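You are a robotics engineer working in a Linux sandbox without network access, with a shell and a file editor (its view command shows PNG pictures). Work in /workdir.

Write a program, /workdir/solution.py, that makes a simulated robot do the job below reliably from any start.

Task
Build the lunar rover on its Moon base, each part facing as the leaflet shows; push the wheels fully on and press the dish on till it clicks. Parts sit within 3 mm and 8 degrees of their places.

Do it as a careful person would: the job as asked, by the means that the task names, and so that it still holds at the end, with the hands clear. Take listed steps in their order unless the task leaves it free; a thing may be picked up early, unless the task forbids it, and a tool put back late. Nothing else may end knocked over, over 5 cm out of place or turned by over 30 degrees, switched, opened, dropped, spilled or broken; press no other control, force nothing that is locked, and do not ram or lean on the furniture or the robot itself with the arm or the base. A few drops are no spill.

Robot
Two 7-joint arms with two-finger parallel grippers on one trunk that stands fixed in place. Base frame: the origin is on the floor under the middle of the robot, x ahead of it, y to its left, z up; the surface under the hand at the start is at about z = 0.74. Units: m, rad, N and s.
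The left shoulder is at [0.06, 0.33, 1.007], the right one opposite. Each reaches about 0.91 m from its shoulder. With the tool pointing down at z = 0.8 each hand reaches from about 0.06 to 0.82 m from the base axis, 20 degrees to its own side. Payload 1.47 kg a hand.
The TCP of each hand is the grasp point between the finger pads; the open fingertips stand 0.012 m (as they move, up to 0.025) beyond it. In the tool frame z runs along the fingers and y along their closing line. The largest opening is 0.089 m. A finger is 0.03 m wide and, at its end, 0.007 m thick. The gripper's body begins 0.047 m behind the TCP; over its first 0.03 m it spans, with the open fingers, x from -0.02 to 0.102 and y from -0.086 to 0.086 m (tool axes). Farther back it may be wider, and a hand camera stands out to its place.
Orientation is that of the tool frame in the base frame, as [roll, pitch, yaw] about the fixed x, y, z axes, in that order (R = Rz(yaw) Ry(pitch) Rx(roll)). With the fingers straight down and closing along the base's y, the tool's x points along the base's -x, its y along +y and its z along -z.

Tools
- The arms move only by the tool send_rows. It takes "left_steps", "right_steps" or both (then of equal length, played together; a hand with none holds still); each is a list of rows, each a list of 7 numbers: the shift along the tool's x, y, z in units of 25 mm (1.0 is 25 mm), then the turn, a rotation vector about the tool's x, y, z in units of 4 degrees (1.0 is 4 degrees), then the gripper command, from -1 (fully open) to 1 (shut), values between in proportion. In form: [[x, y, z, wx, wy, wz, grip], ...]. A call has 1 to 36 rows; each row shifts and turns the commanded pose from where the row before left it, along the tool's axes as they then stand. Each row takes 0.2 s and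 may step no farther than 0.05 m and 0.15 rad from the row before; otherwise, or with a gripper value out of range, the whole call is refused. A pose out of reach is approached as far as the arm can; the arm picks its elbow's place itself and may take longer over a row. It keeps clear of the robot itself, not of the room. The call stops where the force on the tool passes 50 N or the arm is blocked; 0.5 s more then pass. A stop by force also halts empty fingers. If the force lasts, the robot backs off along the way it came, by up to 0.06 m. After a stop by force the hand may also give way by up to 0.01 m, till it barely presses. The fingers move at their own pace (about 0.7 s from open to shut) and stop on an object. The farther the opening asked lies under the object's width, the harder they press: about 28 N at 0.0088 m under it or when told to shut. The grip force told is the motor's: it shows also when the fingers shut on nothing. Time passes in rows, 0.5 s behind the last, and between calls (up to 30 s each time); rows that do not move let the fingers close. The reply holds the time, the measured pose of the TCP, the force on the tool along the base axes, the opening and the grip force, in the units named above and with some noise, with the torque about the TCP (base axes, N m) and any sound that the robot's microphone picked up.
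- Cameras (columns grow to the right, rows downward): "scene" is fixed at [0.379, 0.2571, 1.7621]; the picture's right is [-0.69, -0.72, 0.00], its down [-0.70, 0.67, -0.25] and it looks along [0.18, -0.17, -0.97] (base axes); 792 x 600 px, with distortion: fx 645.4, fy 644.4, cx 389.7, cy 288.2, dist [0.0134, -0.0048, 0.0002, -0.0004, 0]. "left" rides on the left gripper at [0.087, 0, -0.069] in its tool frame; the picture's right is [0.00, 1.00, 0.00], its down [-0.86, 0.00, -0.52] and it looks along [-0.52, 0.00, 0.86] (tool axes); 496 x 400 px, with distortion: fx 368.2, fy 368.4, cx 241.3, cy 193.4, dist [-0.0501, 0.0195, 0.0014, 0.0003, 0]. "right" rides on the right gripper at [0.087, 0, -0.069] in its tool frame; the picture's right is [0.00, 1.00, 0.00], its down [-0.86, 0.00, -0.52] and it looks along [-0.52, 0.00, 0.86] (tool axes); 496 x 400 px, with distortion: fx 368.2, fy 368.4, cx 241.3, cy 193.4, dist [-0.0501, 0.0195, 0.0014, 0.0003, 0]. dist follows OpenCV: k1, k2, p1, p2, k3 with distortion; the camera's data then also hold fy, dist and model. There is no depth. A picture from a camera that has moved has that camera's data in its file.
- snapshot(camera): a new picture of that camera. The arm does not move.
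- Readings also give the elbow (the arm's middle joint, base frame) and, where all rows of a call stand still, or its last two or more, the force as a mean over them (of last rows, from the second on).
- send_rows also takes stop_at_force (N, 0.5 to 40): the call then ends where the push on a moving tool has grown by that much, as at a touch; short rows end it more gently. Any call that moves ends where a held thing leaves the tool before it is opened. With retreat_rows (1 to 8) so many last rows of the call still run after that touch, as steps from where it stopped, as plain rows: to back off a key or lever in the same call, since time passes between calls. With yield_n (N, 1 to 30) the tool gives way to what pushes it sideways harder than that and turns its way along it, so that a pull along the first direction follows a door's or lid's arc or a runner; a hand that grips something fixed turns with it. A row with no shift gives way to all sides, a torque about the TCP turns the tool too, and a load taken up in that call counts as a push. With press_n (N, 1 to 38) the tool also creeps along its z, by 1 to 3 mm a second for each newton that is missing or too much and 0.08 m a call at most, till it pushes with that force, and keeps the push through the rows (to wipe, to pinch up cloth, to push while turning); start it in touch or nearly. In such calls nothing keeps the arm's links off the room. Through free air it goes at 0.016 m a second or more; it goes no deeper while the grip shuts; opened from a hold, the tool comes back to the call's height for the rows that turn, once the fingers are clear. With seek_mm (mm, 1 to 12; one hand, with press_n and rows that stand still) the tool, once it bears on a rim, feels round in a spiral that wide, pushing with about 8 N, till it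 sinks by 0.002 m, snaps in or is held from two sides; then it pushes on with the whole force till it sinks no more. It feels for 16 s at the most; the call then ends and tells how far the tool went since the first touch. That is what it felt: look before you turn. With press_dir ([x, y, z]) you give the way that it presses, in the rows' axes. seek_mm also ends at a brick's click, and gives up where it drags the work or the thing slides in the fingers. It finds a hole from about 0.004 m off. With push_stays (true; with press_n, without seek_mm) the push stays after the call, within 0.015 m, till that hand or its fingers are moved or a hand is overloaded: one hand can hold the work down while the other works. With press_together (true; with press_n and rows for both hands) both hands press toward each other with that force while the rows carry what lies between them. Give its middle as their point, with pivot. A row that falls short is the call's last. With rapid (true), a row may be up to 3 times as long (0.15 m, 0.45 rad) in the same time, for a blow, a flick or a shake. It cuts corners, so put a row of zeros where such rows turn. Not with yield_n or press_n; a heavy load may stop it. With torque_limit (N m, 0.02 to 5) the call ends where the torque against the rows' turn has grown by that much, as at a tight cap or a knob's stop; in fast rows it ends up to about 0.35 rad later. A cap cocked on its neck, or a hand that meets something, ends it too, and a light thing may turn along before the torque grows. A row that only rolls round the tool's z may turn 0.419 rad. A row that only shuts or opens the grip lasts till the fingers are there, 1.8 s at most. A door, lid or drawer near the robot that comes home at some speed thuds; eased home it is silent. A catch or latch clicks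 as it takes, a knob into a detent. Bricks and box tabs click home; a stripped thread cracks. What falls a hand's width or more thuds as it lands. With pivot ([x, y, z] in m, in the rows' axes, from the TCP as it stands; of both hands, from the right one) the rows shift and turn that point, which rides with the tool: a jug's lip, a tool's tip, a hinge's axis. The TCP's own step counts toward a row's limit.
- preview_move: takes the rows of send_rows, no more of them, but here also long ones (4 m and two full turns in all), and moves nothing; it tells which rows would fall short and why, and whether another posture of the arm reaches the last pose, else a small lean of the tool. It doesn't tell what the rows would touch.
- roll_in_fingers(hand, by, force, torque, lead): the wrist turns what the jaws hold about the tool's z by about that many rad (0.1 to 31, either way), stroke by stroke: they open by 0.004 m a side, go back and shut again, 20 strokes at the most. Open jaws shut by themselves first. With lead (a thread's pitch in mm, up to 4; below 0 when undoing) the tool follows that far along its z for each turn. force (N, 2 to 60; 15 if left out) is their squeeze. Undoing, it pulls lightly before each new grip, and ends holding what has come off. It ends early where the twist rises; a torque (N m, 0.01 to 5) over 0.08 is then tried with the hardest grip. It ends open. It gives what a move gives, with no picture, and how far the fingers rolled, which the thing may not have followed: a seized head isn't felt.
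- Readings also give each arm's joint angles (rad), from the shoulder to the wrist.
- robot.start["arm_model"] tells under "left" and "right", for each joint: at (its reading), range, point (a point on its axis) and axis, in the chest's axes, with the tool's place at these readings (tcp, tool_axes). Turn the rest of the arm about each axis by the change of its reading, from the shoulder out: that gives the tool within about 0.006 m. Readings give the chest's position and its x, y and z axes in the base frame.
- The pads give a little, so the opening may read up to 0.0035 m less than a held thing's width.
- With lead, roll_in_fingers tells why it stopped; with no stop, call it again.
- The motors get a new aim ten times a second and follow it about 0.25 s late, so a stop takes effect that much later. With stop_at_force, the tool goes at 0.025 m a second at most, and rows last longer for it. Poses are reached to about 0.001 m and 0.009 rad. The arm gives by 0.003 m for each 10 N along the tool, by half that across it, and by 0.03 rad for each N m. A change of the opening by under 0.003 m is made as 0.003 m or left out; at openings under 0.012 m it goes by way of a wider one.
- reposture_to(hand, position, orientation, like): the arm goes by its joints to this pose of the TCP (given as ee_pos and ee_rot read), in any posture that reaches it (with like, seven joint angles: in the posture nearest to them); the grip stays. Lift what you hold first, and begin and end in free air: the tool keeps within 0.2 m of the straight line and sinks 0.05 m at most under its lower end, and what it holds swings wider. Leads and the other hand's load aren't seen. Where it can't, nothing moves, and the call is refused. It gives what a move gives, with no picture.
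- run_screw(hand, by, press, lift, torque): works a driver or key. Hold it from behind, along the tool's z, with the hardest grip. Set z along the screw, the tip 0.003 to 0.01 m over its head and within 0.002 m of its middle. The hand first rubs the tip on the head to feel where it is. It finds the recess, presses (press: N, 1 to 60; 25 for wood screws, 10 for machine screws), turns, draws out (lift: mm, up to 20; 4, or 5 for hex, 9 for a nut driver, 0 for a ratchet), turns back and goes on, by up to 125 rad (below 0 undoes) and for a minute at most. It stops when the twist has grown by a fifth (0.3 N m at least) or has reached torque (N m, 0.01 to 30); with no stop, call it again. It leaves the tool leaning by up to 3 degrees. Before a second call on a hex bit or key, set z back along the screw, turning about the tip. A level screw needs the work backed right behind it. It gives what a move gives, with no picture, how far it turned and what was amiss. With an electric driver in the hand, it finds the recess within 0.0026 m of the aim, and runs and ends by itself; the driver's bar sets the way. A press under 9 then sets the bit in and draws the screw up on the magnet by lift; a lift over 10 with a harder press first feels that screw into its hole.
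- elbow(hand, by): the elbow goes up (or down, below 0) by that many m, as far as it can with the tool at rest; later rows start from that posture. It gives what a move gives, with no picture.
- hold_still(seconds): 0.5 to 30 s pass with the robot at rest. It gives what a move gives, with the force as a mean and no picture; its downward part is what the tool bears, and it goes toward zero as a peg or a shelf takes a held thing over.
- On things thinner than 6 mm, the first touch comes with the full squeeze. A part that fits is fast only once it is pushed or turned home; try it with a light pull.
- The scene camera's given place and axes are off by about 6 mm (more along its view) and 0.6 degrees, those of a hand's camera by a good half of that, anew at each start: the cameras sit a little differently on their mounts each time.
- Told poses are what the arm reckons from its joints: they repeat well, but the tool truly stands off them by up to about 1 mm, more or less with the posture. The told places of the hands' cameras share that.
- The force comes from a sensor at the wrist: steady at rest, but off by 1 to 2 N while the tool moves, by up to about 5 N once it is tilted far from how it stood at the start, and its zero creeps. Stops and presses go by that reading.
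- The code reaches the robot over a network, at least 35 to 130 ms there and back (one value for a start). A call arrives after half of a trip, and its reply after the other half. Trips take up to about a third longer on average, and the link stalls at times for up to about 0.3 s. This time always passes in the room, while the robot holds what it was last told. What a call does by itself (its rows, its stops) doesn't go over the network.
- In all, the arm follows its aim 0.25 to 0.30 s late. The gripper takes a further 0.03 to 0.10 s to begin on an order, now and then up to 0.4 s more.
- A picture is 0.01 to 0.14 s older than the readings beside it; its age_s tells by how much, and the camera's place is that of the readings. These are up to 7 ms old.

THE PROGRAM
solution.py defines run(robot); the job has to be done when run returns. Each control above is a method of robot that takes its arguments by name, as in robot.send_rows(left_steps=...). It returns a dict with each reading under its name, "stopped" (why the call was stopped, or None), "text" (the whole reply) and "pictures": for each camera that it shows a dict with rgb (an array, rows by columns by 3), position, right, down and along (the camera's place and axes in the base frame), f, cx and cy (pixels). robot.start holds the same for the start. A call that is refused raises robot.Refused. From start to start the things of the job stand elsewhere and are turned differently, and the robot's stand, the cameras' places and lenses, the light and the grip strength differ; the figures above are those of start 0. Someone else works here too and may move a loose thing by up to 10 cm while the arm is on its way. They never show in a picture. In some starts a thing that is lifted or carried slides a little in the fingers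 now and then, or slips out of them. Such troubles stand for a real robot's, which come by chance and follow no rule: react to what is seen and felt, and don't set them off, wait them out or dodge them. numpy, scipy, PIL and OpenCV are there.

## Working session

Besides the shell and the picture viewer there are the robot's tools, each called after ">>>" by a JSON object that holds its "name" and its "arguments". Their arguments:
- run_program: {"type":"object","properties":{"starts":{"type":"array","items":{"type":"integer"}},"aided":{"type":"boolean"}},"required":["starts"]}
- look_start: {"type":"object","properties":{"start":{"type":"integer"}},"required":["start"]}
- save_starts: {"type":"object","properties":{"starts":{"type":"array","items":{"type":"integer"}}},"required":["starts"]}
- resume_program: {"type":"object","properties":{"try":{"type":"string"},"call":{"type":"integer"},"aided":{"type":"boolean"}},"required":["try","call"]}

Start 0 reads:
clock: 0.0
left_ee_pos: [0.4985, 0.1807, 0.9871]
left_ee_rot: [-3.142, 0.0, -3.14]
left_wrist_force: [0.0, 0.0, 0.0]
left_wrist_torque: [0.0, 0.0, 0.0]
left_opening: 0.0887
left_finger_force: 0.0
left_joint angles: [0.278, -0.031, 0.051, 2.019, 0.002, 1.155, -2.813]
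left_elbow: [0.101, 0.316, 1.302]
right_ee_pos: [0.4168, -0.2017, 1.0263]
right_ee_rot: [3.142, 0.0, -3.141]
right_wrist_force: [0.0, 0.1, 0.0]
right_wrist_torque: [-0.01, 0.0, 0.0]
right_opening: 0.0887
right_finger_force: 0.0
right_joint angles: [1.393, -0.557, -0.843, 2.189, -0.414, 1.363, -2.419]
right_elbow: [0.0772, -0.4598, 1.274]
chest position: [-0.0002, -0.0002, 1.007]
chest axes: [[1.0, 0.0004, 0.0], [-0.0004, 1.0, 0.0], [0.0, 0.0, 1.0]]
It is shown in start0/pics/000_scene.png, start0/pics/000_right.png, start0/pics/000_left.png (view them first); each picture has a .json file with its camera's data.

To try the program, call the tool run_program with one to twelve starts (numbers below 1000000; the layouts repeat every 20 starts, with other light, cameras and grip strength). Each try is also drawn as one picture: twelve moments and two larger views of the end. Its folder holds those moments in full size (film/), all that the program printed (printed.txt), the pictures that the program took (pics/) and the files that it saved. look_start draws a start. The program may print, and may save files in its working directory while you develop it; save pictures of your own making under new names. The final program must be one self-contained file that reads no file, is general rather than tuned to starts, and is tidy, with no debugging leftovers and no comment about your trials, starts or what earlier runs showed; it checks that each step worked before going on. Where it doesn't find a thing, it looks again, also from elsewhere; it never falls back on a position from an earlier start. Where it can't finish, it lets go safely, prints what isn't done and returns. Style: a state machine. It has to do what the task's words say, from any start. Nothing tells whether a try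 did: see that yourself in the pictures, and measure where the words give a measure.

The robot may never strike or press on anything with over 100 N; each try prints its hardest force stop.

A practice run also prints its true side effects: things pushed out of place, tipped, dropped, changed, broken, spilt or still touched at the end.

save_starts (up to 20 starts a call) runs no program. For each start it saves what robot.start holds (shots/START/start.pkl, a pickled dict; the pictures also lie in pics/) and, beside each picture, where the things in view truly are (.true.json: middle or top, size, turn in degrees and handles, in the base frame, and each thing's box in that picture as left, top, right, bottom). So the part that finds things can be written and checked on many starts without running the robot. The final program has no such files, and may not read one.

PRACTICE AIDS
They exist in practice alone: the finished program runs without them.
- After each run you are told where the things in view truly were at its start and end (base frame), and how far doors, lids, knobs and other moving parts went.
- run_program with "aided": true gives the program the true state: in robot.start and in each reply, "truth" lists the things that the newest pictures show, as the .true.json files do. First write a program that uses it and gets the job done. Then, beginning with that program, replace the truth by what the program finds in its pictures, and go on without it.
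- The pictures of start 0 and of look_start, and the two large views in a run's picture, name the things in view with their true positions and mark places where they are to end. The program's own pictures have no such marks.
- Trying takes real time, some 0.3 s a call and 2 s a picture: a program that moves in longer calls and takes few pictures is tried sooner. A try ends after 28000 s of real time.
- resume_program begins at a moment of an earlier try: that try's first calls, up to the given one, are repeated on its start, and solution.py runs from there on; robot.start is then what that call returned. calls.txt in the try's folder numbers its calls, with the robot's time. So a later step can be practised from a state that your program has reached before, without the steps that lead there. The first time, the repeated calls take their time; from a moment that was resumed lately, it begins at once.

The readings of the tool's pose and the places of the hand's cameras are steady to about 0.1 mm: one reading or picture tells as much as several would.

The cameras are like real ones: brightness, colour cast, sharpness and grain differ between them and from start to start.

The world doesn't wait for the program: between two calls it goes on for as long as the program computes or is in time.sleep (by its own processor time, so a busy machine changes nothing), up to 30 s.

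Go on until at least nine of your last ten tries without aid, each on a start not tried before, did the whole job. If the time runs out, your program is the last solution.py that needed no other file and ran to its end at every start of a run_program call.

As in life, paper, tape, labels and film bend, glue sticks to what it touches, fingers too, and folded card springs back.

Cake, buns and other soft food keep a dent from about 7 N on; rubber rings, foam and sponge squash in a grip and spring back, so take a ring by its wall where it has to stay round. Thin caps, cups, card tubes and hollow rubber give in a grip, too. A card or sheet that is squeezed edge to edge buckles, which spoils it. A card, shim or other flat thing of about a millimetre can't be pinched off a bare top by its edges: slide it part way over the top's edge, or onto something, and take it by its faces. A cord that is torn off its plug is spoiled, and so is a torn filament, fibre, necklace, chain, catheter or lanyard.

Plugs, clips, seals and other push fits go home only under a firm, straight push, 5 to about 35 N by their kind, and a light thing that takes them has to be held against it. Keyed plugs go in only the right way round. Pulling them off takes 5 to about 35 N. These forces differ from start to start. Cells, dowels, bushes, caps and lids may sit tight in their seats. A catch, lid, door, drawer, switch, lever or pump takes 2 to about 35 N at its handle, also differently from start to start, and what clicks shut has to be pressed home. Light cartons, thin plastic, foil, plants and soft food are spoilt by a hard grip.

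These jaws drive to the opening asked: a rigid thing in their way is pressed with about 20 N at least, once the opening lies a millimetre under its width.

```bash
cd /workdir; ls -laR . | head -50; for f in start0/pics/*.json; do echo $f; cat $f; echo; done; nproc; free -g; python3 -c "import cv2, scipy, numpy; print(cv2.__version__, scipy.__version__, numpy.__version__)"
```

```text
.:
total 16
drwxr-xr-x  4 agent agent 4096 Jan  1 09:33 .
drwxr-xr-x 22 root  root  4096 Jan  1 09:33 ..
drwxr-xr-x  2 agent agent 4096 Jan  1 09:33 pics
drwxr-xr-x  3 agent agent 4096 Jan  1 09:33 start0

./pics:
total 8
drwxr-xr-x 2 agent agent 4096 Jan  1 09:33 .
drwxr-xr-x 4 agent agent 4096 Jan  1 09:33 ..

./start0:
total 12
drwxr-xr-x 3 agent agent 4096 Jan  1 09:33 .
drwxr-xr-x 4 agent agent 4096 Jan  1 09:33 ..
drwxr-xr-x 2 agent agent 4096 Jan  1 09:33 pics

./start0/pics:
total 1304
drwxr-xr-x 2 agent agent   4096 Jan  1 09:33 .
drwxr-xr-x 3 agent agent   4096 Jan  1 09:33 ..
-rw-r--r-- 1 agent agent    274 Jan  1  1970 000_left.json
-rw-r--r-- 1 agent agent 260229 Jan  1  1970 000_left.png
-rw-r--r-- 1 agent agent    273 Jan  1  1970 000_right.json
-rw-r--r-- 1 agent agent 280392 Jan  1  1970 000_right.png
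-rw-r--r-- 1 agent agent    275 Jan  1  1970 000_scene.json
-rw-r--r-- 1 agent agent 766834 Jan  1  1970 000_scene.png
start0/pics/000_left.json
{"position": [0.4131, 0.1797, 1.0563], "right": [-0.0005, 1.0, 0.0021], "down": [0.8563, -0.0006, 0.5166], "along": [0.5166, 0.0021, -0.8563], "f": 368.2, "cx": 241.3, "cy": 193.4, "fy": 368.4, "dist": [-0.0501, 0.0195, 0.0014, 0.0003, 0], "model": "radial", "age_s": 0.125}
start0/pics/000_right.json
{"position": [0.3294, -0.201, 1.0968], "right": [0.0008, 1.0, 0.0023], "down": [0.8562, -0.0019, 0.5168], "along": [0.5168, 0.0015, -0.8562], "f": 368.2, "cx": 241.3, "cy": 193.4, "fy": 368.4, "dist": [-0.0501, 0.0195, 0.0014, 0.0003, 0], "model": "radial", "age_s": 0.111}
start0/pics/000_scene.json
{"position": [0.379, 0.2571, 1.7621], "right": [-0.6902, -0.7236, 0.0], "down": [-0.7001, 0.6678, -0.253], "along": [0.183, -0.1746, -0.9675], "f": 645.4, "cx": 389.7, "cy": 288.2, "fy": 644.4, "dist": [0.0134, -0.0048, 0.0002, -0.0004, 0], "model": "radial", "age_s": 0.112}
2
               total        used        free      shared  buff/cache   available
Mem:               3           0           3           0           0           3
Swap:              0           0           0
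4.12.0 1.16.1 2.3.5
```

View /workdir/start0/pics/000_scene.png

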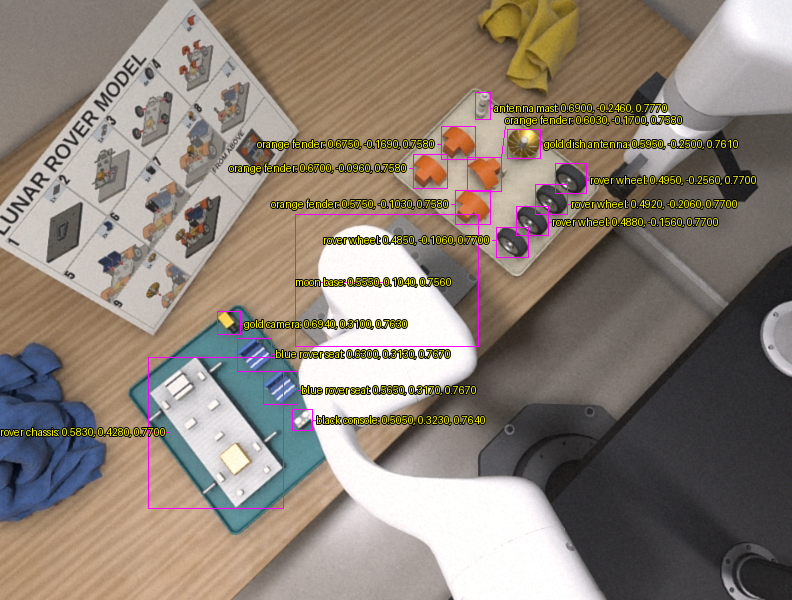

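View /workdir/start0/pics/000_right.png

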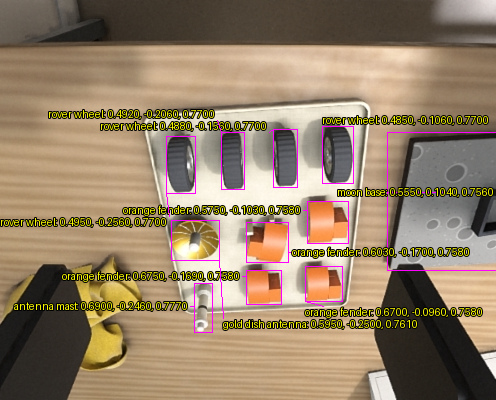

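View /workdir/start0/pics/000_left.png

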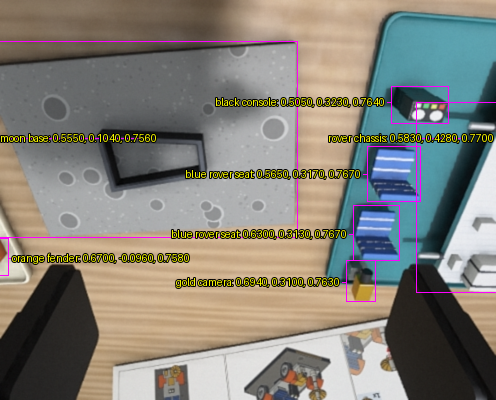

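>>> {"name": "save_starts", "arguments": {"starts": [0,1,2,3,4,5,6,7,8,9,10,11,12,13,14,15,16,17,18,19]}}

```text
shots/0: start.pkl, pics/000_scene.true.json, pics/000_right.true.json, pics/000_left.true.json
shots/1: start.pkl, pics/000_scene.true.json, pics/000_right.true.json, pics/000_left.true.json
shots/2: start.pkl, pics/000_scene.true.json, pics/000_right.true.json, pics/000_left.true.json
shots/3: start.pkl, pics/000_scene.true.json, pics/000_right.true.json, pics/000_left.true.json
shots/4: start.pkl, pics/000_scene.true.json, pics/000_right.true.json, pics/000_left.true.json
shots/5: start.pkl, pics/000_scene.true.json, pics/000_right.true.json, pics/000_left.true.json
shots/6: start.pkl, pics/000_scene.true.json, pics/000_right.true.json, pics/000_left.true.json
shots/7: start.pkl, pics/000_scene.true.json, pics/000_right.true.json, pics/000_left.true.json
shots/8: start.pkl, pics/000_scene.true.json, pics/000_right.true.json, pics/000_left.true.json
shots/9: start.pkl, pics/000_scene.true.json, pics/000_right.true.json, pics/000_left.true.json
shots/10: start.pkl, pics/000_scene.true.json, pics/000_right.true.json, pics/000_left.true.json
shots/11: start.pkl, pics/000_scene.true.json, pics/000_right.true.json, pics/000_left.true.json
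shots/12: start.pkl, pics/000_scene.true.json, pics/000_right.true.json, pics/000_left.true.json
shots/13: start.pkl, pics/000_scene.true.json, pics/000_right.true.json, pics/000_left.true.json
shots/14: start.pkl, pics/000_scene.true.json, pics/000_right.true.json, pics/000_left.true.json
shots/15: start.pkl, pics/000_scene.true.json, pics/000_right.true.json, pics/000_left.true.json
shots/16: start.pkl, pics/000_scene.true.json, pics/000_right.true.json, pics/000_left.true.json
shots/17: start.pkl, pics/000_scene.true.json, pics/000_right.true.json, pics/000_left.true.json
shots/18: start.pkl, pics/000_scene.true.json, pics/000_right.true.json, pics/000_left.true.json
shots/19: start.pkl, pics/000_scene.true.json, pics/000_right.true.json, pics/000_left.true.json
```

```bash
cd /workdir; ls shots/0 shots/0/pics; cat shots/0/pics/000_scene.true.json; echo; python3 -c "
import pickle
s=pickle.load(open('shots/0/start.pkl','rb'))
for k,v in s.items():
    if k=='pictures':
        for c,p in v.items():
            print(c,{a:(b if a!='rgb' else b.shape) for a,b in p.items()})
    else: print(k,':',v)
"
```

```text
shots/0:
pics
start.pkl

shots/0/pics:
000_left.json
000_left.png
000_left.true.json
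000_right.json
000_right.png
000_right.true.json
000_scene.json
000_scene.png
000_scene.true.json
{"time_s": 0.0, "things": [{"name": "moon base", "centre": [0.555, 0.104, 0.756], "size": [0.17, 0.25, 0.032], "yaw": -176.0, "tilt": 0, "foot_top_z": [0.74, 0.772], "box": [295, 214, 478, 346]}, {"name": "rover chassis", "centre": [0.583, 0.428, 0.77], "size": [0.134, 0.215, 0.052], "yaw": -93.0, "tilt": 0, "foot_top_z": [0.744, 0.796], "box": [148, 357, 283, 508]}, {"name": "rover wheel", "centre": [0.485, -0.106, 0.77], "size": [0.053, 0.053, 0.018], "yaw": -112.0, "tilt": 90, "foot_top_z": [0.744, 0.797], "box": [496, 227, 528, 257]}, {"name": "orange fender", "centre": [0.575, -0.103, 0.758], "size": [0.04, 0.056, 0.028], "yaw": -86.0, "tilt": 0, "foot_top_z": [0.744, 0.773], "box": [455, 190, 490, 224]}, {"name": "rover wheel", "centre": [0.488, -0.156, 0.77], "size": [0.053, 0.053, 0.018], "yaw": -112.0, "tilt": 90, "foot_top_z": [0.744, 0.797], "box": [516, 206, 548, 235]}, {"name": "orange fender", "centre": [0.603, -0.17, 0.758], "size": [0.04, 0.056, 0.028], "yaw": 80.0, "tilt": 1, "foot_top_z": [0.744, 0.773], "box": [467, 157, 501, 191]}, {"name": "rover wheel", "centre": [0.492, -0.206, 0.77], "size": [0.053, 0.053, 0.018], "yaw": -112.0, "tilt": 90, "foot_top_z": [0.744, 0.797], "box": [535, 184, 567, 214]}, {"name": "orange fender", "centre": [0.67, -0.096, 0.758], "size": [0.04, 0.056, 0.028], "yaw": -86.0, "tilt": 0, "foot_top_z": [0.744, 0.773], "box": [413, 154, 447, 188]}, {"name": "rover wheel", "centre": [0.495, -0.256, 0.77], "size": [0.053, 0.053, 0.018], "yaw": -112.0, "tilt": 90, "foot_top_z": [0.744, 0.797], "box": [555, 163, 586, 193]}, {"name": "orange fender", "centre": [0.675, -0.169, 0.758], "size": [0.04, 0.056, 0.028], "yaw": -86.0, "tilt":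 0, "foot_top_z": [0.744, 0.773], "box": [441, 126, 475, 159]}, {"name": "blue rover seat", "centre": [0.565, 0.317, 0.767], "size": [0.034, 0.034, 0.046], "yaw": -93.0, "tilt": 0, "foot_top_z": [0.744, 0.79], "box": [263, 371, 297, 404]}, {"name": "blue rover seat", "centre": [0.63, 0.313, 0.767], "size": [0.034, 0.034, 0.046], "yaw": -93.0, "tilt": 0, "foot_top_z": [0.744, 0.79], "box": [237, 338, 271, 371]}, {"name": "black console", "centre": [0.505, 0.323, 0.764], "size": [0.028, 0.016, 0.041], "yaw": -93.0, "tilt": 0, "foot_top_z": [0.744, 0.785], "box": [292, 409, 312, 430]}, {"name": "gold camera", "centre": [0.694, 0.31, 0.763], "size": [0.018, 0.035, 0.038], "yaw": -93.0, "tilt": 0, "foot_top_z": [0.744, 0.782], "box": [217, 311, 240, 334]}, {"name": "antenna mast", "centre": [0.69, -0.246, 0.777], "size": [0.019, 0.019, 0.066], "yaw": -86.0, "tilt": 0, "foot_top_z": [0.744, 0.81], "box": [475, 92, 490, 119]}, {"name": "gold dish antenna", "centre": [0.595, -0.25, 0.761], "size": [0.051, 0.054, 0.034], "yaw": -86.0, "tilt": 0, "foot_top_z": [0.744, 0.778], "box": [507, 129, 540, 158]}]}
stopped : None
text : clock: 0.0
left_ee_pos: [0.4985, 0.1807, 0.9871]
left_ee_rot: [-3.142, 0.0, -3.14]
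left_wrist_force: [0.0, 0.0, 0.0]
left_wrist_torque: [0.0, 0.0, 0.0]
left_opening: 0.0887
left_finger_force: 0.0
left_joint angles: [0.278, -0.031, 0.051, 2.019, 0.002, 1.155, -2.813]
left_elbow: [0.101, 0.316, 1.302]
right_ee_pos: [0.4168, -0.2017, 1.0263]
right_ee_rot: [3.142, 0.0, -3.141]
right_wrist_force: [0.0, 0.1, 0.0]
right_wrist_torque: [-0.01, 0.0, 0.0]
right_opening: 0.0887
right_finger_force: 0.0
right_joint angles: [1.393, -0.557, -0.843, 2.189, -0.414, 1.363, -2.419]
right_elbow: [0.0772, -0.4598, 1.274]
chest position: [-0.0002, -0.0002, 1.007]
chest axes: [[1.0, 0.0004, 0.0], [-0.0004, 1.0, 0.0], [0.0, 0.0, 1.0]]
clock : 0.0
left_ee_pos : [0.4985, 0.1807, 0.9871]
left_ee_rot : [-3.142, 0.0, -3.14]
left_wrist_force : [0.0, 0.0, 0.0]
left_wrist_torque : [0.0, 0.0, 0.0]
left_opening : 0.0887
left_finger_force : 0.0
left_joint angles : [0.278, -0.031, 0.051, 2.019, 0.002, 1.155, -2.813]
left_elbow : [0.101, 0.316, 1.302]
right_ee_pos : [0.4168, -0.2017, 1.0263]
right_ee_rot : [3.142, 0.0, -3.141]
right_wrist_force : [0.0, 0.1, 0.0]
right_wrist_torque : [-0.01, 0.0, 0.0]
right_opening : 0.0887
right_finger_force : 0.0
right_joint angles : [1.393, -0.557, -0.843, 2.189, -0.414, 1.363, -2.419]
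right_elbow : [0.0772, -0.4598, 1.274]
chest position : [-0.0002, -0.0002, 1.007]
chest axes : [[1.0, 0.0004, 0.0], [-0.0004, 1.0, 0.0], [0.0, 0.0, 1.0]]
scene {'position': array([0.379 , 0.2571, 1.7621]), 'right': array([-0.6902, -0.7236,  0.    ]), 'down': array([-0.7001,  0.6678, -0.253 ]), 'along': array([ 0.183 , -0.1746, -0.9675]), 'f': 645.4, 'cx': 389.7, 'cy': 288.2, 'fy': 644.4, 'dist': array([ 0.0134, -0.0048,  0.0002, -0.0004,  0.    ]), 'model': 'radial', 'age_s': 0.112, 'rgb': (600, 792, 3)}
right {'position': array([ 0.3294, -0.201 ,  1.0968]), 'right': array([8.0e-04, 1.0e+00, 2.3e-03]), 'down': array([ 0.8562, -0.0019,  0.5168]), 'along': array([ 0.5168,  0.0015, -0.8562]), 'f': 368.2, 'cx': 241.3, 'cy': 193.4, 'fy': 368.4, 'dist': array([-0.0501,  0.0195,  0.0014,  0.0003,  0.    ]), 'model': 'radial', 'age_s': 0.111, 'rgb': (400, 496, 3)}
left {'position': array([0.4131, 0.1797, 1.0563]), 'right': array([-5.0e-04,  1.0e+00,  2.1e-03]), 'down': array([ 8.563e-01, -6.000e-04,  5.166e-01]), 'along': array([ 0.5166,  0.0021, -0.8563]), 'f': 368.2, 'cx': 241.3, 'cy': 193.4, 'fy': 368.4, 'dist': array([-0.0501,  0.0195,  0.0014,  0.0003,  0.    ]), 'model': 'radial', 'age_s': 0.125, 'rgb': (400, 496, 3)}
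arm_model : {'left': {'at': [0.27803, -0.03211, 0.04992, 2.01882, 0.0014, 1.15541, -2.81365], 'range': [[-3.05433, 3.05433], [-2.02458, 2.05949], [-3.05433, 3.05433], [-0.05236, 3.15905], [-3.05433, 3.05433], [-1.65806, 3.10669], [-3.05433, 3.05433]], 'point': [[0.06, 0.33, 0.0], [0.06, 0.33, 0.0], [0.051, 0.3326, 0.2928], [0.1006, 0.3157, 0.2945], [0.4269, 0.2048, 0.2271], [0.4269, 0.2048, 0.2271], [0.4989, 0.1804, 0.13]], 'axis': [[0.0, 0.0, -1.0], [0.2744, 0.9616, 0.0], [0.0309, -0.0088, -0.9995], [0.322, 0.9467, 0.0016], [-0.8662, 0.294, 0.404], [0.3215, 0.9469, 0.0004], [0.0003, -0.0005, 1.0]], 'slides': [False, False, False, False, False, False, False], 'tcp': [0.4988, 0.1805, -0.0198], 'tool_axes': [[-1.0, -0.0006, 0.0003], [-0.0006, 1.0, 0.0005], [-0.0003, 0.0005, -1.0]]}, 'right': {'at': [1.3933, -0.55606, -0.84334, 2.18882, -0.41417, 1.36293, -2.4192], 'range': [[-3.05433, 3.05433], [-2.02458, 2.05949], [-3.05433, 3.05433], [-0.05236, 3.15905], [-3.05433, 3.05433], [-1.65806, 3.10669], [-3.05433, 3.05433]], 'point': [[0.06, -0.33, 0.0], [0.06, -0.33, 0.0], [0.0327, -0.4822, 0.2489], [0.0765, -0.46, 0.2673], [0.3597, -0.2523, 0.2661], [0.3597, -0.2523, 0.2661], [0.4167, -0.202, 0.1691]], 'axis': [[0.0, 0.0, 1.0], [-0.9843, 0.1766, 0.0], [-0.0932, -0.5196, 0.8493], [-0.5425, 0.7418, 0.3943], [0.7345, 0.6466, -0.206], [-0.6607, 0.7507, 0.0005], [-0.0001, 0.0006, -1.0]], 'slides': [False, False, False, False, False, False, False], 'tcp': [0.4167, -0.2019, 0.0193], 'tool_axes': [[-1.0, 0.0007, 0.0001], [0.0007, 1.0, 0.0006], [-0.0001, 0.0006, -1.0]]}}
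```

```bash
cd /workdir; python3 -c "
import json,pickle
for i in range(20):
    t=json.load(open(f'shots/{i}/pics/000_scene.true.json'))
    s=pickle.load(open(f'shots/{i}/start.pkl','rb'))
    print('==',i, s['left_ee_pos'],s['left_ee_rot'],s['right_ee_pos'],s['right_ee_rot'],s['chest position'],s['pictures']['scene']['position'])
    if i<6:
      for th in t['things']:
        print('   ',th['name'],th['centre'],th['size'],th['yaw'],th['tilt'],th['foot_top_z'],{k:v for k,v in th.items() if k not in ('name','centre','size','yaw','tilt','foot_top_z','box')})
"
python3 -c "
from PIL import Image
for k in range(5):
    W=Image.new('RGB',(792*2,1200))
    for j in range(4):
        W.paste(Image.open(f'/workdir/shots/{k*4+j}/pics/000_scene.png'),((j%2)*792,(j//2)*600))
    W.save(f'/workdir/pics/m{k}.png')
"
```

```text
== 0 [0.4985, 0.1807, 0.9871] [-3.142, 0.0, -3.14] [0.4168, -0.2017, 1.0263] [3.142, 0.0, -3.141] [-0.0002, -0.0002, 1.007] [0.379  0.2571 1.7621]
    moon base [0.555, 0.104, 0.756] [0.17, 0.25, 0.032] -176.0 0 [0.74, 0.772] {}
    rover chassis [0.583, 0.428, 0.77] [0.134, 0.215, 0.052] -93.0 0 [0.744, 0.796] {}
    rover wheel [0.485, -0.106, 0.77] [0.053, 0.053, 0.018] -112.0 90 [0.744, 0.797] {}
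    orange fender [0.575, -0.103, 0.758] [0.04, 0.056, 0.028] -86.0 0 [0.744, 0.773] {}
    rover wheel [0.488, -0.156, 0.77] [0.053, 0.053, 0.018] -112.0 90 [0.744, 0.797] {}
    orange fender [0.603, -0.17, 0.758] [0.04, 0.056, 0.028] 80.0 1 [0.744, 0.773] {}
    rover wheel [0.492, -0.206, 0.77] [0.053, 0.053, 0.018] -112.0 90 [0.744, 0.797] {}
    orange fender [0.67, -0.096, 0.758] [0.04, 0.056, 0.028] -86.0 0 [0.744, 0.773] {}
    rover wheel [0.495, -0.256, 0.77] [0.053, 0.053, 0.018] -112.0 90 [0.744, 0.797] {}
    orange fender [0.675, -0.169, 0.758] [0.04, 0.056, 0.028] -86.0 0 [0.744, 0.773] {}
    blue rover seat [0.565, 0.317, 0.767] [0.034, 0.034, 0.046] -93.0 0 [0.744, 0.79] {}
    blue rover seat [0.63, 0.313, 0.767] [0.034, 0.034, 0.046] -93.0 0 [0.744, 0.79] {}
    black console [0.505, 0.323, 0.764] [0.028, 0.016, 0.041] -93.0 0 [0.744, 0.785] {}
    gold camera [0.694, 0.31, 0.763] [0.018, 0.035, 0.038] -93.0 0 [0.744, 0.782] {}
    antenna mast [0.69, -0.246, 0.777] [0.019, 0.019, 0.066] -86.0 0 [0.744, 0.81] {}
    gold dish antenna [0.595, -0.25, 0.761] [0.051, 0.054, 0.034] -86.0 0 [0.744, 0.778] {}
== 1 [0.4458, 0.1229, 1.0182] [3.141, 0.0, -3.141] [0.4144, -0.2058, 1.0435] [3.141, 0.0, -3.142] [-0.0001, 0.0001, 1.0068] [0.2145 0.3728 2.0935]
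    moon base [0.587, 0.032, 0.756] [0.17, 0.25, 0.032] -105.0 0 [0.74, 0.772] {}
    rover chassis [0.568, 0.374, 0.77] [0.134, 0.215, 0.052] -96.0 0 [0.744, 0.796] {}
    rover wheel [0.495, -0.14, 0.77] [0.053, 0.053, 0.018] -118.0 90 [0.744, 0.797] {}
    orange fender [0.585, -0.143, 0.758] [0.04, 0.056, 0.028] -90.0 0 [0.744, 0.773] {}
    rover wheel [0.495, -0.19, 0.77] [0.053, 0.053, 0.018] -118.0 90 [0.744, 0.797] {}
    orange fender [0.585, -0.216, 0.758] [0.04, 0.056, 0.028] -90.0 0 [0.744, 0.773] {}
    rover wheel [0.495, -0.24, 0.77] [0.053, 0.053, 0.018] -118.0 90 [0.744, 0.797] {}
    orange fender [0.68, -0.143, 0.758] [0.04, 0.056, 0.028] -90.0 0 [0.744, 0.773] {}
    rover wheel [0.495, -0.29, 0.77] [0.053, 0.053, 0.018] -118.0 90 [0.744, 0.797] {}
    orange fender [0.68, -0.216, 0.758] [0.04, 0.056, 0.028] -90.0 0 [0.744, 0.773] {}
    blue rover seat [0.545, 0.263, 0.767] [0.034, 0.034, 0.046] -96.0 0 [0.744, 0.79] {}
    blue rover seat [0.609, 0.257, 0.767] [0.034, 0.034, 0.046] -96.0 0 [0.744, 0.79] {}
    black console [0.485, 0.272, 0.764] [0.028, 0.016, 0.041] -96.0 0 [0.744, 0.785] {}
    gold camera [0.674, 0.25, 0.763] [0.018, 0.035, 0.038] -96.0 0 [0.744, 0.782] {}
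    antenna mast [0.69, -0.293, 0.777] [0.019, 0.019, 0.066] -90.0 0 [0.744, 0.81] {}
    gold dish antenna [0.63, -0.304, 0.761] [0.051, 0.054, 0.034] -47.0 0 [0.744, 0.778] {}
== 2 [0.4749, 0.1353, 1.0468] [3.141, 0.0, 3.14] [0.5665, -0.3447, 1.0352] [-3.141, 0.002, -3.14] [0.0001, 0.0001, 1.007] [0.1802 0.3271 2.1502]
    moon base [0.503, 0.07, 0.756] [0.17, 0.25, 0.032] 13.0 0 [0.74, 0.772] {}
    rover chassis [0.512, 0.377, 0.77] [0.134, 0.215, 0.052] -88.0 0 [0.744, 0.796] {}
    rover wheel [0.445, -0.14, 0.77] [0.053, 0.053, 0.018] -106.0 90 [0.744, 0.797] {}
    orange fender [0.535, -0.143, 0.758] [0.04, 0.056, 0.028] -90.0 0 [0.744, 0.773] {}
    rover wheel [0.445, -0.19, 0.77] [0.053, 0.053, 0.018] -106.0 90 [0.744, 0.797] {}
    orange fender [0.535, -0.216, 0.758] [0.04, 0.056, 0.028] -90.0 0 [0.744, 0.773] {}
    rover wheel [0.445, -0.24, 0.77] [0.053, 0.053, 0.018] -106.0 90 [0.744, 0.797] {}
    orange fender [0.63, -0.143, 0.758] [0.04, 0.056, 0.028] -90.0 0 [0.744, 0.773] {}
    rover wheel [0.445, -0.29, 0.77] [0.053, 0.053, 0.018] -106.0 90 [0.744, 0.797] {}
    orange fender [0.63, -0.216, 0.758] [0.04, 0.056, 0.028] -90.0 0 [0.744, 0.773] {}
    blue rover seat [0.504, 0.265, 0.767] [0.034, 0.034, 0.046] -88.0 0 [0.744, 0.79] {}
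    blue rover seat [0.569, 0.267, 0.767] [0.034, 0.034, 0.046] -88.0 0 [0.744, 0.79] {}
    black console [0.444, 0.265, 0.764] [0.028, 0.016, 0.041] -88.0 0 [0.744, 0.785] {}
    gold camera [0.633, 0.27, 0.763] [0.018, 0.035, 0.038] -88.0 0 [0.744, 0.782] {}
    antenna mast [0.64, -0.293, 0.777] [0.019, 0.019, 0.066] -90.0 0 [0.744, 0.81] {}
    gold dish antenna [0.545, -0.291, 0.761] [0.051, 0.054, 0.034] -90.0 0 [0.744, 0.778] {}
== 3 [0.5487, 0.3227, 0.9914] [-3.137, -0.001, 3.14] [0.3635, -0.1453, 1.0819] [-3.142, 0.0, -3.141] [-0.0001, -0.0001, 1.0069] [-0.0918  1.2552  1.172 ]
    moon base [0.481, 0.18, 0.756] [0.17, 0.25, 0.032] -96.0 0 [0.74, 0.772] {}
    rover chassis [0.429, 0.481, 0.77] [0.134, 0.215, 0.052] -96.0 0 [0.744, 0.796] {}
    rover wheel [0.345, -0.04, 0.77] [0.053, 0.053, 0.018] -106.0 90 [0.744, 0.797] {}
    orange fender [0.435, -0.043, 0.758] [0.04, 0.056, 0.028] -90.0 0 [0.744, 0.773] {}
    rover wheel [0.345, -0.09, 0.77] [0.053, 0.053, 0.018] -106.0 90 [0.744, 0.797] {}
    orange fender [0.435, -0.116, 0.758] [0.04, 0.056, 0.028] -90.0 0 [0.744, 0.773] {}
    rover wheel [0.345, -0.14, 0.77] [0.053, 0.053, 0.018] -106.0 90 [0.744, 0.797] {}
    orange fender [0.53, -0.043, 0.758] [0.04, 0.056, 0.028] -90.0 0 [0.744, 0.773] {}
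    rover wheel [0.345, -0.19, 0.77] [0.053, 0.053, 0.018] -106.0 90 [0.744, 0.797] {}
    orange fender [0.53, -0.116, 0.758] [0.04, 0.056, 0.028] -90.0 0 [0.744, 0.773] {}
    blue rover seat [0.405, 0.371, 0.767] [0.034, 0.034, 0.046] -96.0 0 [0.744, 0.79] {}
    blue rover seat [0.47, 0.364, 0.767] [0.034, 0.034, 0.046] -96.0 0 [0.744, 0.79] {}
    black console [0.346, 0.38, 0.764] [0.028, 0.016, 0.041] -96.0 0 [0.744, 0.785] {}
    gold camera [0.534, 0.358, 0.763] [0.018, 0.035, 0.038] -96.0 0 [0.744, 0.782] {}
    antenna mast [0.54, -0.193, 0.777] [0.019, 0.019, 0.066] -90.0 0 [0.744, 0.81] {}
    gold dish antenna [0.445, -0.191, 0.761] [0.051, 0.054, 0.034] -90.0 0 [0.744, 0.778] {}
== 4 [0.4509, 0.1044, 1.0145] [3.141, 0.0, -3.141] [0.4694, -0.3125, 1.0175] [-3.142, 0.0, 3.142] [-0.0002, 0.0001, 1.007] [0.211  0.2913 2.1418]
    moon base [0.595, 0.064, 0.756] [0.17, 0.25, 0.032] -102.0 0 [0.74, 0.772] {}
    rover chassis [0.571, 0.376, 0.77] [0.134, 0.215, 0.052] -90.0 0 [0.744, 0.796] {}
    rover wheel [0.495, -0.14, 0.77] [0.053, 0.053, 0.018] -106.0 90 [0.744, 0.797] {}
    orange fender [0.585, -0.143, 0.758] [0.04, 0.056, 0.028] -90.0 0 [0.744, 0.773] {}
    rover wheel [0.495, -0.19, 0.77] [0.053, 0.053, 0.018] -106.0 90 [0.744, 0.797] {}
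    orange fender [0.585, -0.216, 0.758] [0.04, 0.056, 0.028] -90.0 0 [0.744, 0.773] {}
    rover wheel [0.495, -0.24, 0.77] [0.053, 0.053, 0.018] -106.0 90 [0.744, 0.797] {}
    orange fender [0.68, -0.143, 0.758] [0.04, 0.056, 0.028] -90.0 0 [0.744, 0.773] {}
    rover wheel [0.495, -0.29, 0.77] [0.053, 0.053, 0.018] -106.0 90 [0.744, 0.797] {}
    orange fender [0.68, -0.216, 0.758] [0.04, 0.056, 0.028] -90.0 0 [0.744, 0.773] {}
    blue rover seat [0.558, 0.264, 0.767] [0.034, 0.034, 0.046] -90.0 0 [0.744, 0.79] {}
    blue rover seat [0.623, 0.264, 0.767] [0.034, 0.034, 0.046] -90.0 0 [0.744, 0.79] {}
    black console [0.498, 0.268, 0.764] [0.028, 0.016, 0.041] -90.0 0 [0.744, 0.785] {}
    gold camera [0.687, 0.264, 0.763] [0.018, 0.035, 0.038] -90.0 0 [0.744, 0.782] {}
    antenna mast [0.69, -0.293, 0.777] [0.019, 0.019, 0.066] -90.0 0 [0.744, 0.81] {}
    gold dish antenna [0.595, -0.291, 0.761] [0.051, 0.054, 0.034] -90.0 0 [0.744, 0.778] {}
== 5 [0.4339, 0.1599, 1.0028] [-3.141, -0.002, -3.141] [0.4189, -0.1951, 1.0541] [-3.138, 0.0, -3.141] [-0.0001, 0.0, 1.0071] [0.3989 0.4062 1.7479]
    moon base [0.67, 0.124, 0.756] [0.17, 0.25, 0.032] 79.0 0 [0.74, 0.772] {}
    rover chassis [0.614, 0.425, 0.77] [0.134, 0.215, 0.052] -78.0 0 [0.744, 0.796] {}
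    rover wheel [0.537, -0.114, 0.77] [0.053, 0.053, 0.018] -106.0 90 [0.744, 0.797] {}
    orange fender [0.627, -0.108, 0.758] [0.04, 0.056, 0.028] -84.0 0 [0.744, 0.773] {}
    rover wheel [0.542, -0.164, 0.77] [0.053, 0.053, 0.018] -106.0 90 [0.744, 0.797] {}
    orange fender [0.634, -0.18, 0.758] [0.04, 0.056, 0.028] -84.0 0 [0.744, 0.773] {}
    rover wheel [0.547, -0.213, 0.77] [0.053, 0.053, 0.018] -106.0 90 [0.744, 0.797] {}
    orange fender [0.721, -0.098, 0.758] [0.04, 0.056, 0.028] -84.0 0 [0.744, 0.773] {}
    rover wheel [0.552, -0.263, 0.77] [0.053, 0.053, 0.018] -106.0 90 [0.744, 0.797] {}
    orange fender [0.728, -0.171, 0.758] [0.04, 0.056, 0.028] -84.0 0 [0.744, 0.773] {}
    blue rover seat [0.625, 0.313, 0.767] [0.034, 0.034, 0.046] -78.0 0 [0.744, 0.79] {}
    blue rover seat [0.689, 0.326, 0.767] [0.034, 0.034, 0.046] -78.0 0 [0.744, 0.79] {}
    black console [0.566, 0.303, 0.764] [0.028, 0.016, 0.041] -78.0 0 [0.744, 0.785] {}
    gold camera [0.752, 0.34, 0.763] [0.018, 0.035, 0.038] -78.0 0 [0.744, 0.782] {}
    antenna mast [0.746, -0.247, 0.777] [0.019, 0.019, 0.066] -84.0 0 [0.744, 0.81] {}
    gold dish antenna [0.664, -0.265, 0.761] [0.051, 0.054, 0.034] 153.0 0 [0.744, 0.778] {}
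== 6 [0.4572, 0.0711, 0.9928] [3.141, 0.0, -3.142] [0.4761, -0.4139, 1.0004] [-3.14, 0.002, 3.14] [0.0001, -0.0001, 1.0068] [ 0.2002 -0.11    1.8245]
== 7 [0.4353, 0.1571, 1.0669] [3.141, -0.002, 3.141] [0.3871, -0.2517, 1.0834] [-3.14, 0.002, -3.138] [0.0, -0.0001, 1.007] [0.3908 0.2848 1.7635]
== 8 [0.4492, 0.1114, 1.0384] [-3.141, 0.0, 3.141] [0.4399, -0.2474, 1.0445] [-3.142, 0.0, -3.141] [-0.0002, -0.0001, 1.0071] [0.3893 0.0601 1.8127]
== 9 [0.4584, 0.0637, 1.0136] [3.141, 0.0, -3.141] [0.3921, -0.2469, 1.0642] [-3.138, 0.004, 3.14] [0.0001, 0.0001, 1.007] [ 0.4322 -0.0298  1.7971]
== 10 [0.4626, 0.0213, 1.0812] [-3.14, 0.002, -3.14] [0.4745, -0.3295, 1.0487] [3.141, 0.0, 3.141] [0.0, 0.0001, 1.0069] [0.1578 0.7618 1.3527]
== 11 [0.4393, 0.144, 1.053] [-3.14, 0.002, 3.141] [0.421, -0.2498, 1.0595] [3.141, -0.002, -3.14] [-0.0001, 0.0001, 1.007] [0.2381 0.3426 1.7909]
== 12 [0.4536, 0.0925, 1.0034] [-3.142, 0.0, -3.14] [0.4175, -0.3359, 1.0629] [3.141, 0.0, 3.141] [-0.0, -0.0001, 1.0069] [0.1967 0.6705 1.4108]
== 13 [0.3799, 0.0954, 1.0792] [-3.141, 0.0, -3.14] [0.4116, -0.2124, 1.085] [-3.142, 0.0, 3.14] [0.0001, -0.0, 1.007] [0.4075 0.7056 1.5742]
== 14 [0.3899, 0.0355, 1.0463] [-3.142, 0.0, 3.142] [0.4581, -0.3471, 1.0619] [-3.14, 0.002, -3.141] [-0.0, -0.0001, 1.0068] [0.2809 0.0258 1.7975]
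== 15 [0.4424, 0.1356, 1.0208] [-3.142, 0.0, -3.14] [0.4763, -0.2808, 1.0228] [3.14, -0.001, 3.14] [-0.0001, 0.0, 1.0069] [0.0741 0.7359 1.3702]
== 16 [0.3906, 0.0281, 1.0714] [3.141, 0.0, -3.14] [0.4175, -0.3502, 1.0216] [3.14, 0.002, -3.141] [0.0001, -0.0, 1.0069] [0.253  0.1216 1.8068]
== 17 [0.3897, 0.0398, 1.0787] [-3.14, 0.0, -3.14] [0.401, -0.2301, 1.0386] [-3.138, 0.003, -3.138] [-0.0001, 0.0, 1.007] [0.3633 0.1851 1.805 ]
== 18 [0.4463, 0.1237, 1.0352] [3.141, 0.0, -3.14] [0.4427, -0.3525, 1.0459] [3.141, 0.0, 3.14] [0.0, 0.0001, 1.0069] [ 0.1964 -0.0855  1.7565]
== 19 [0.5218, 0.1044, 0.9941] [-3.142, 0.0, 3.142] [0.4091, -0.2166, 1.0722] [3.141, 0.0, 3.141] [0.0001, -0.0001, 1.007] [0.2344 0.2382 1.7589]
```

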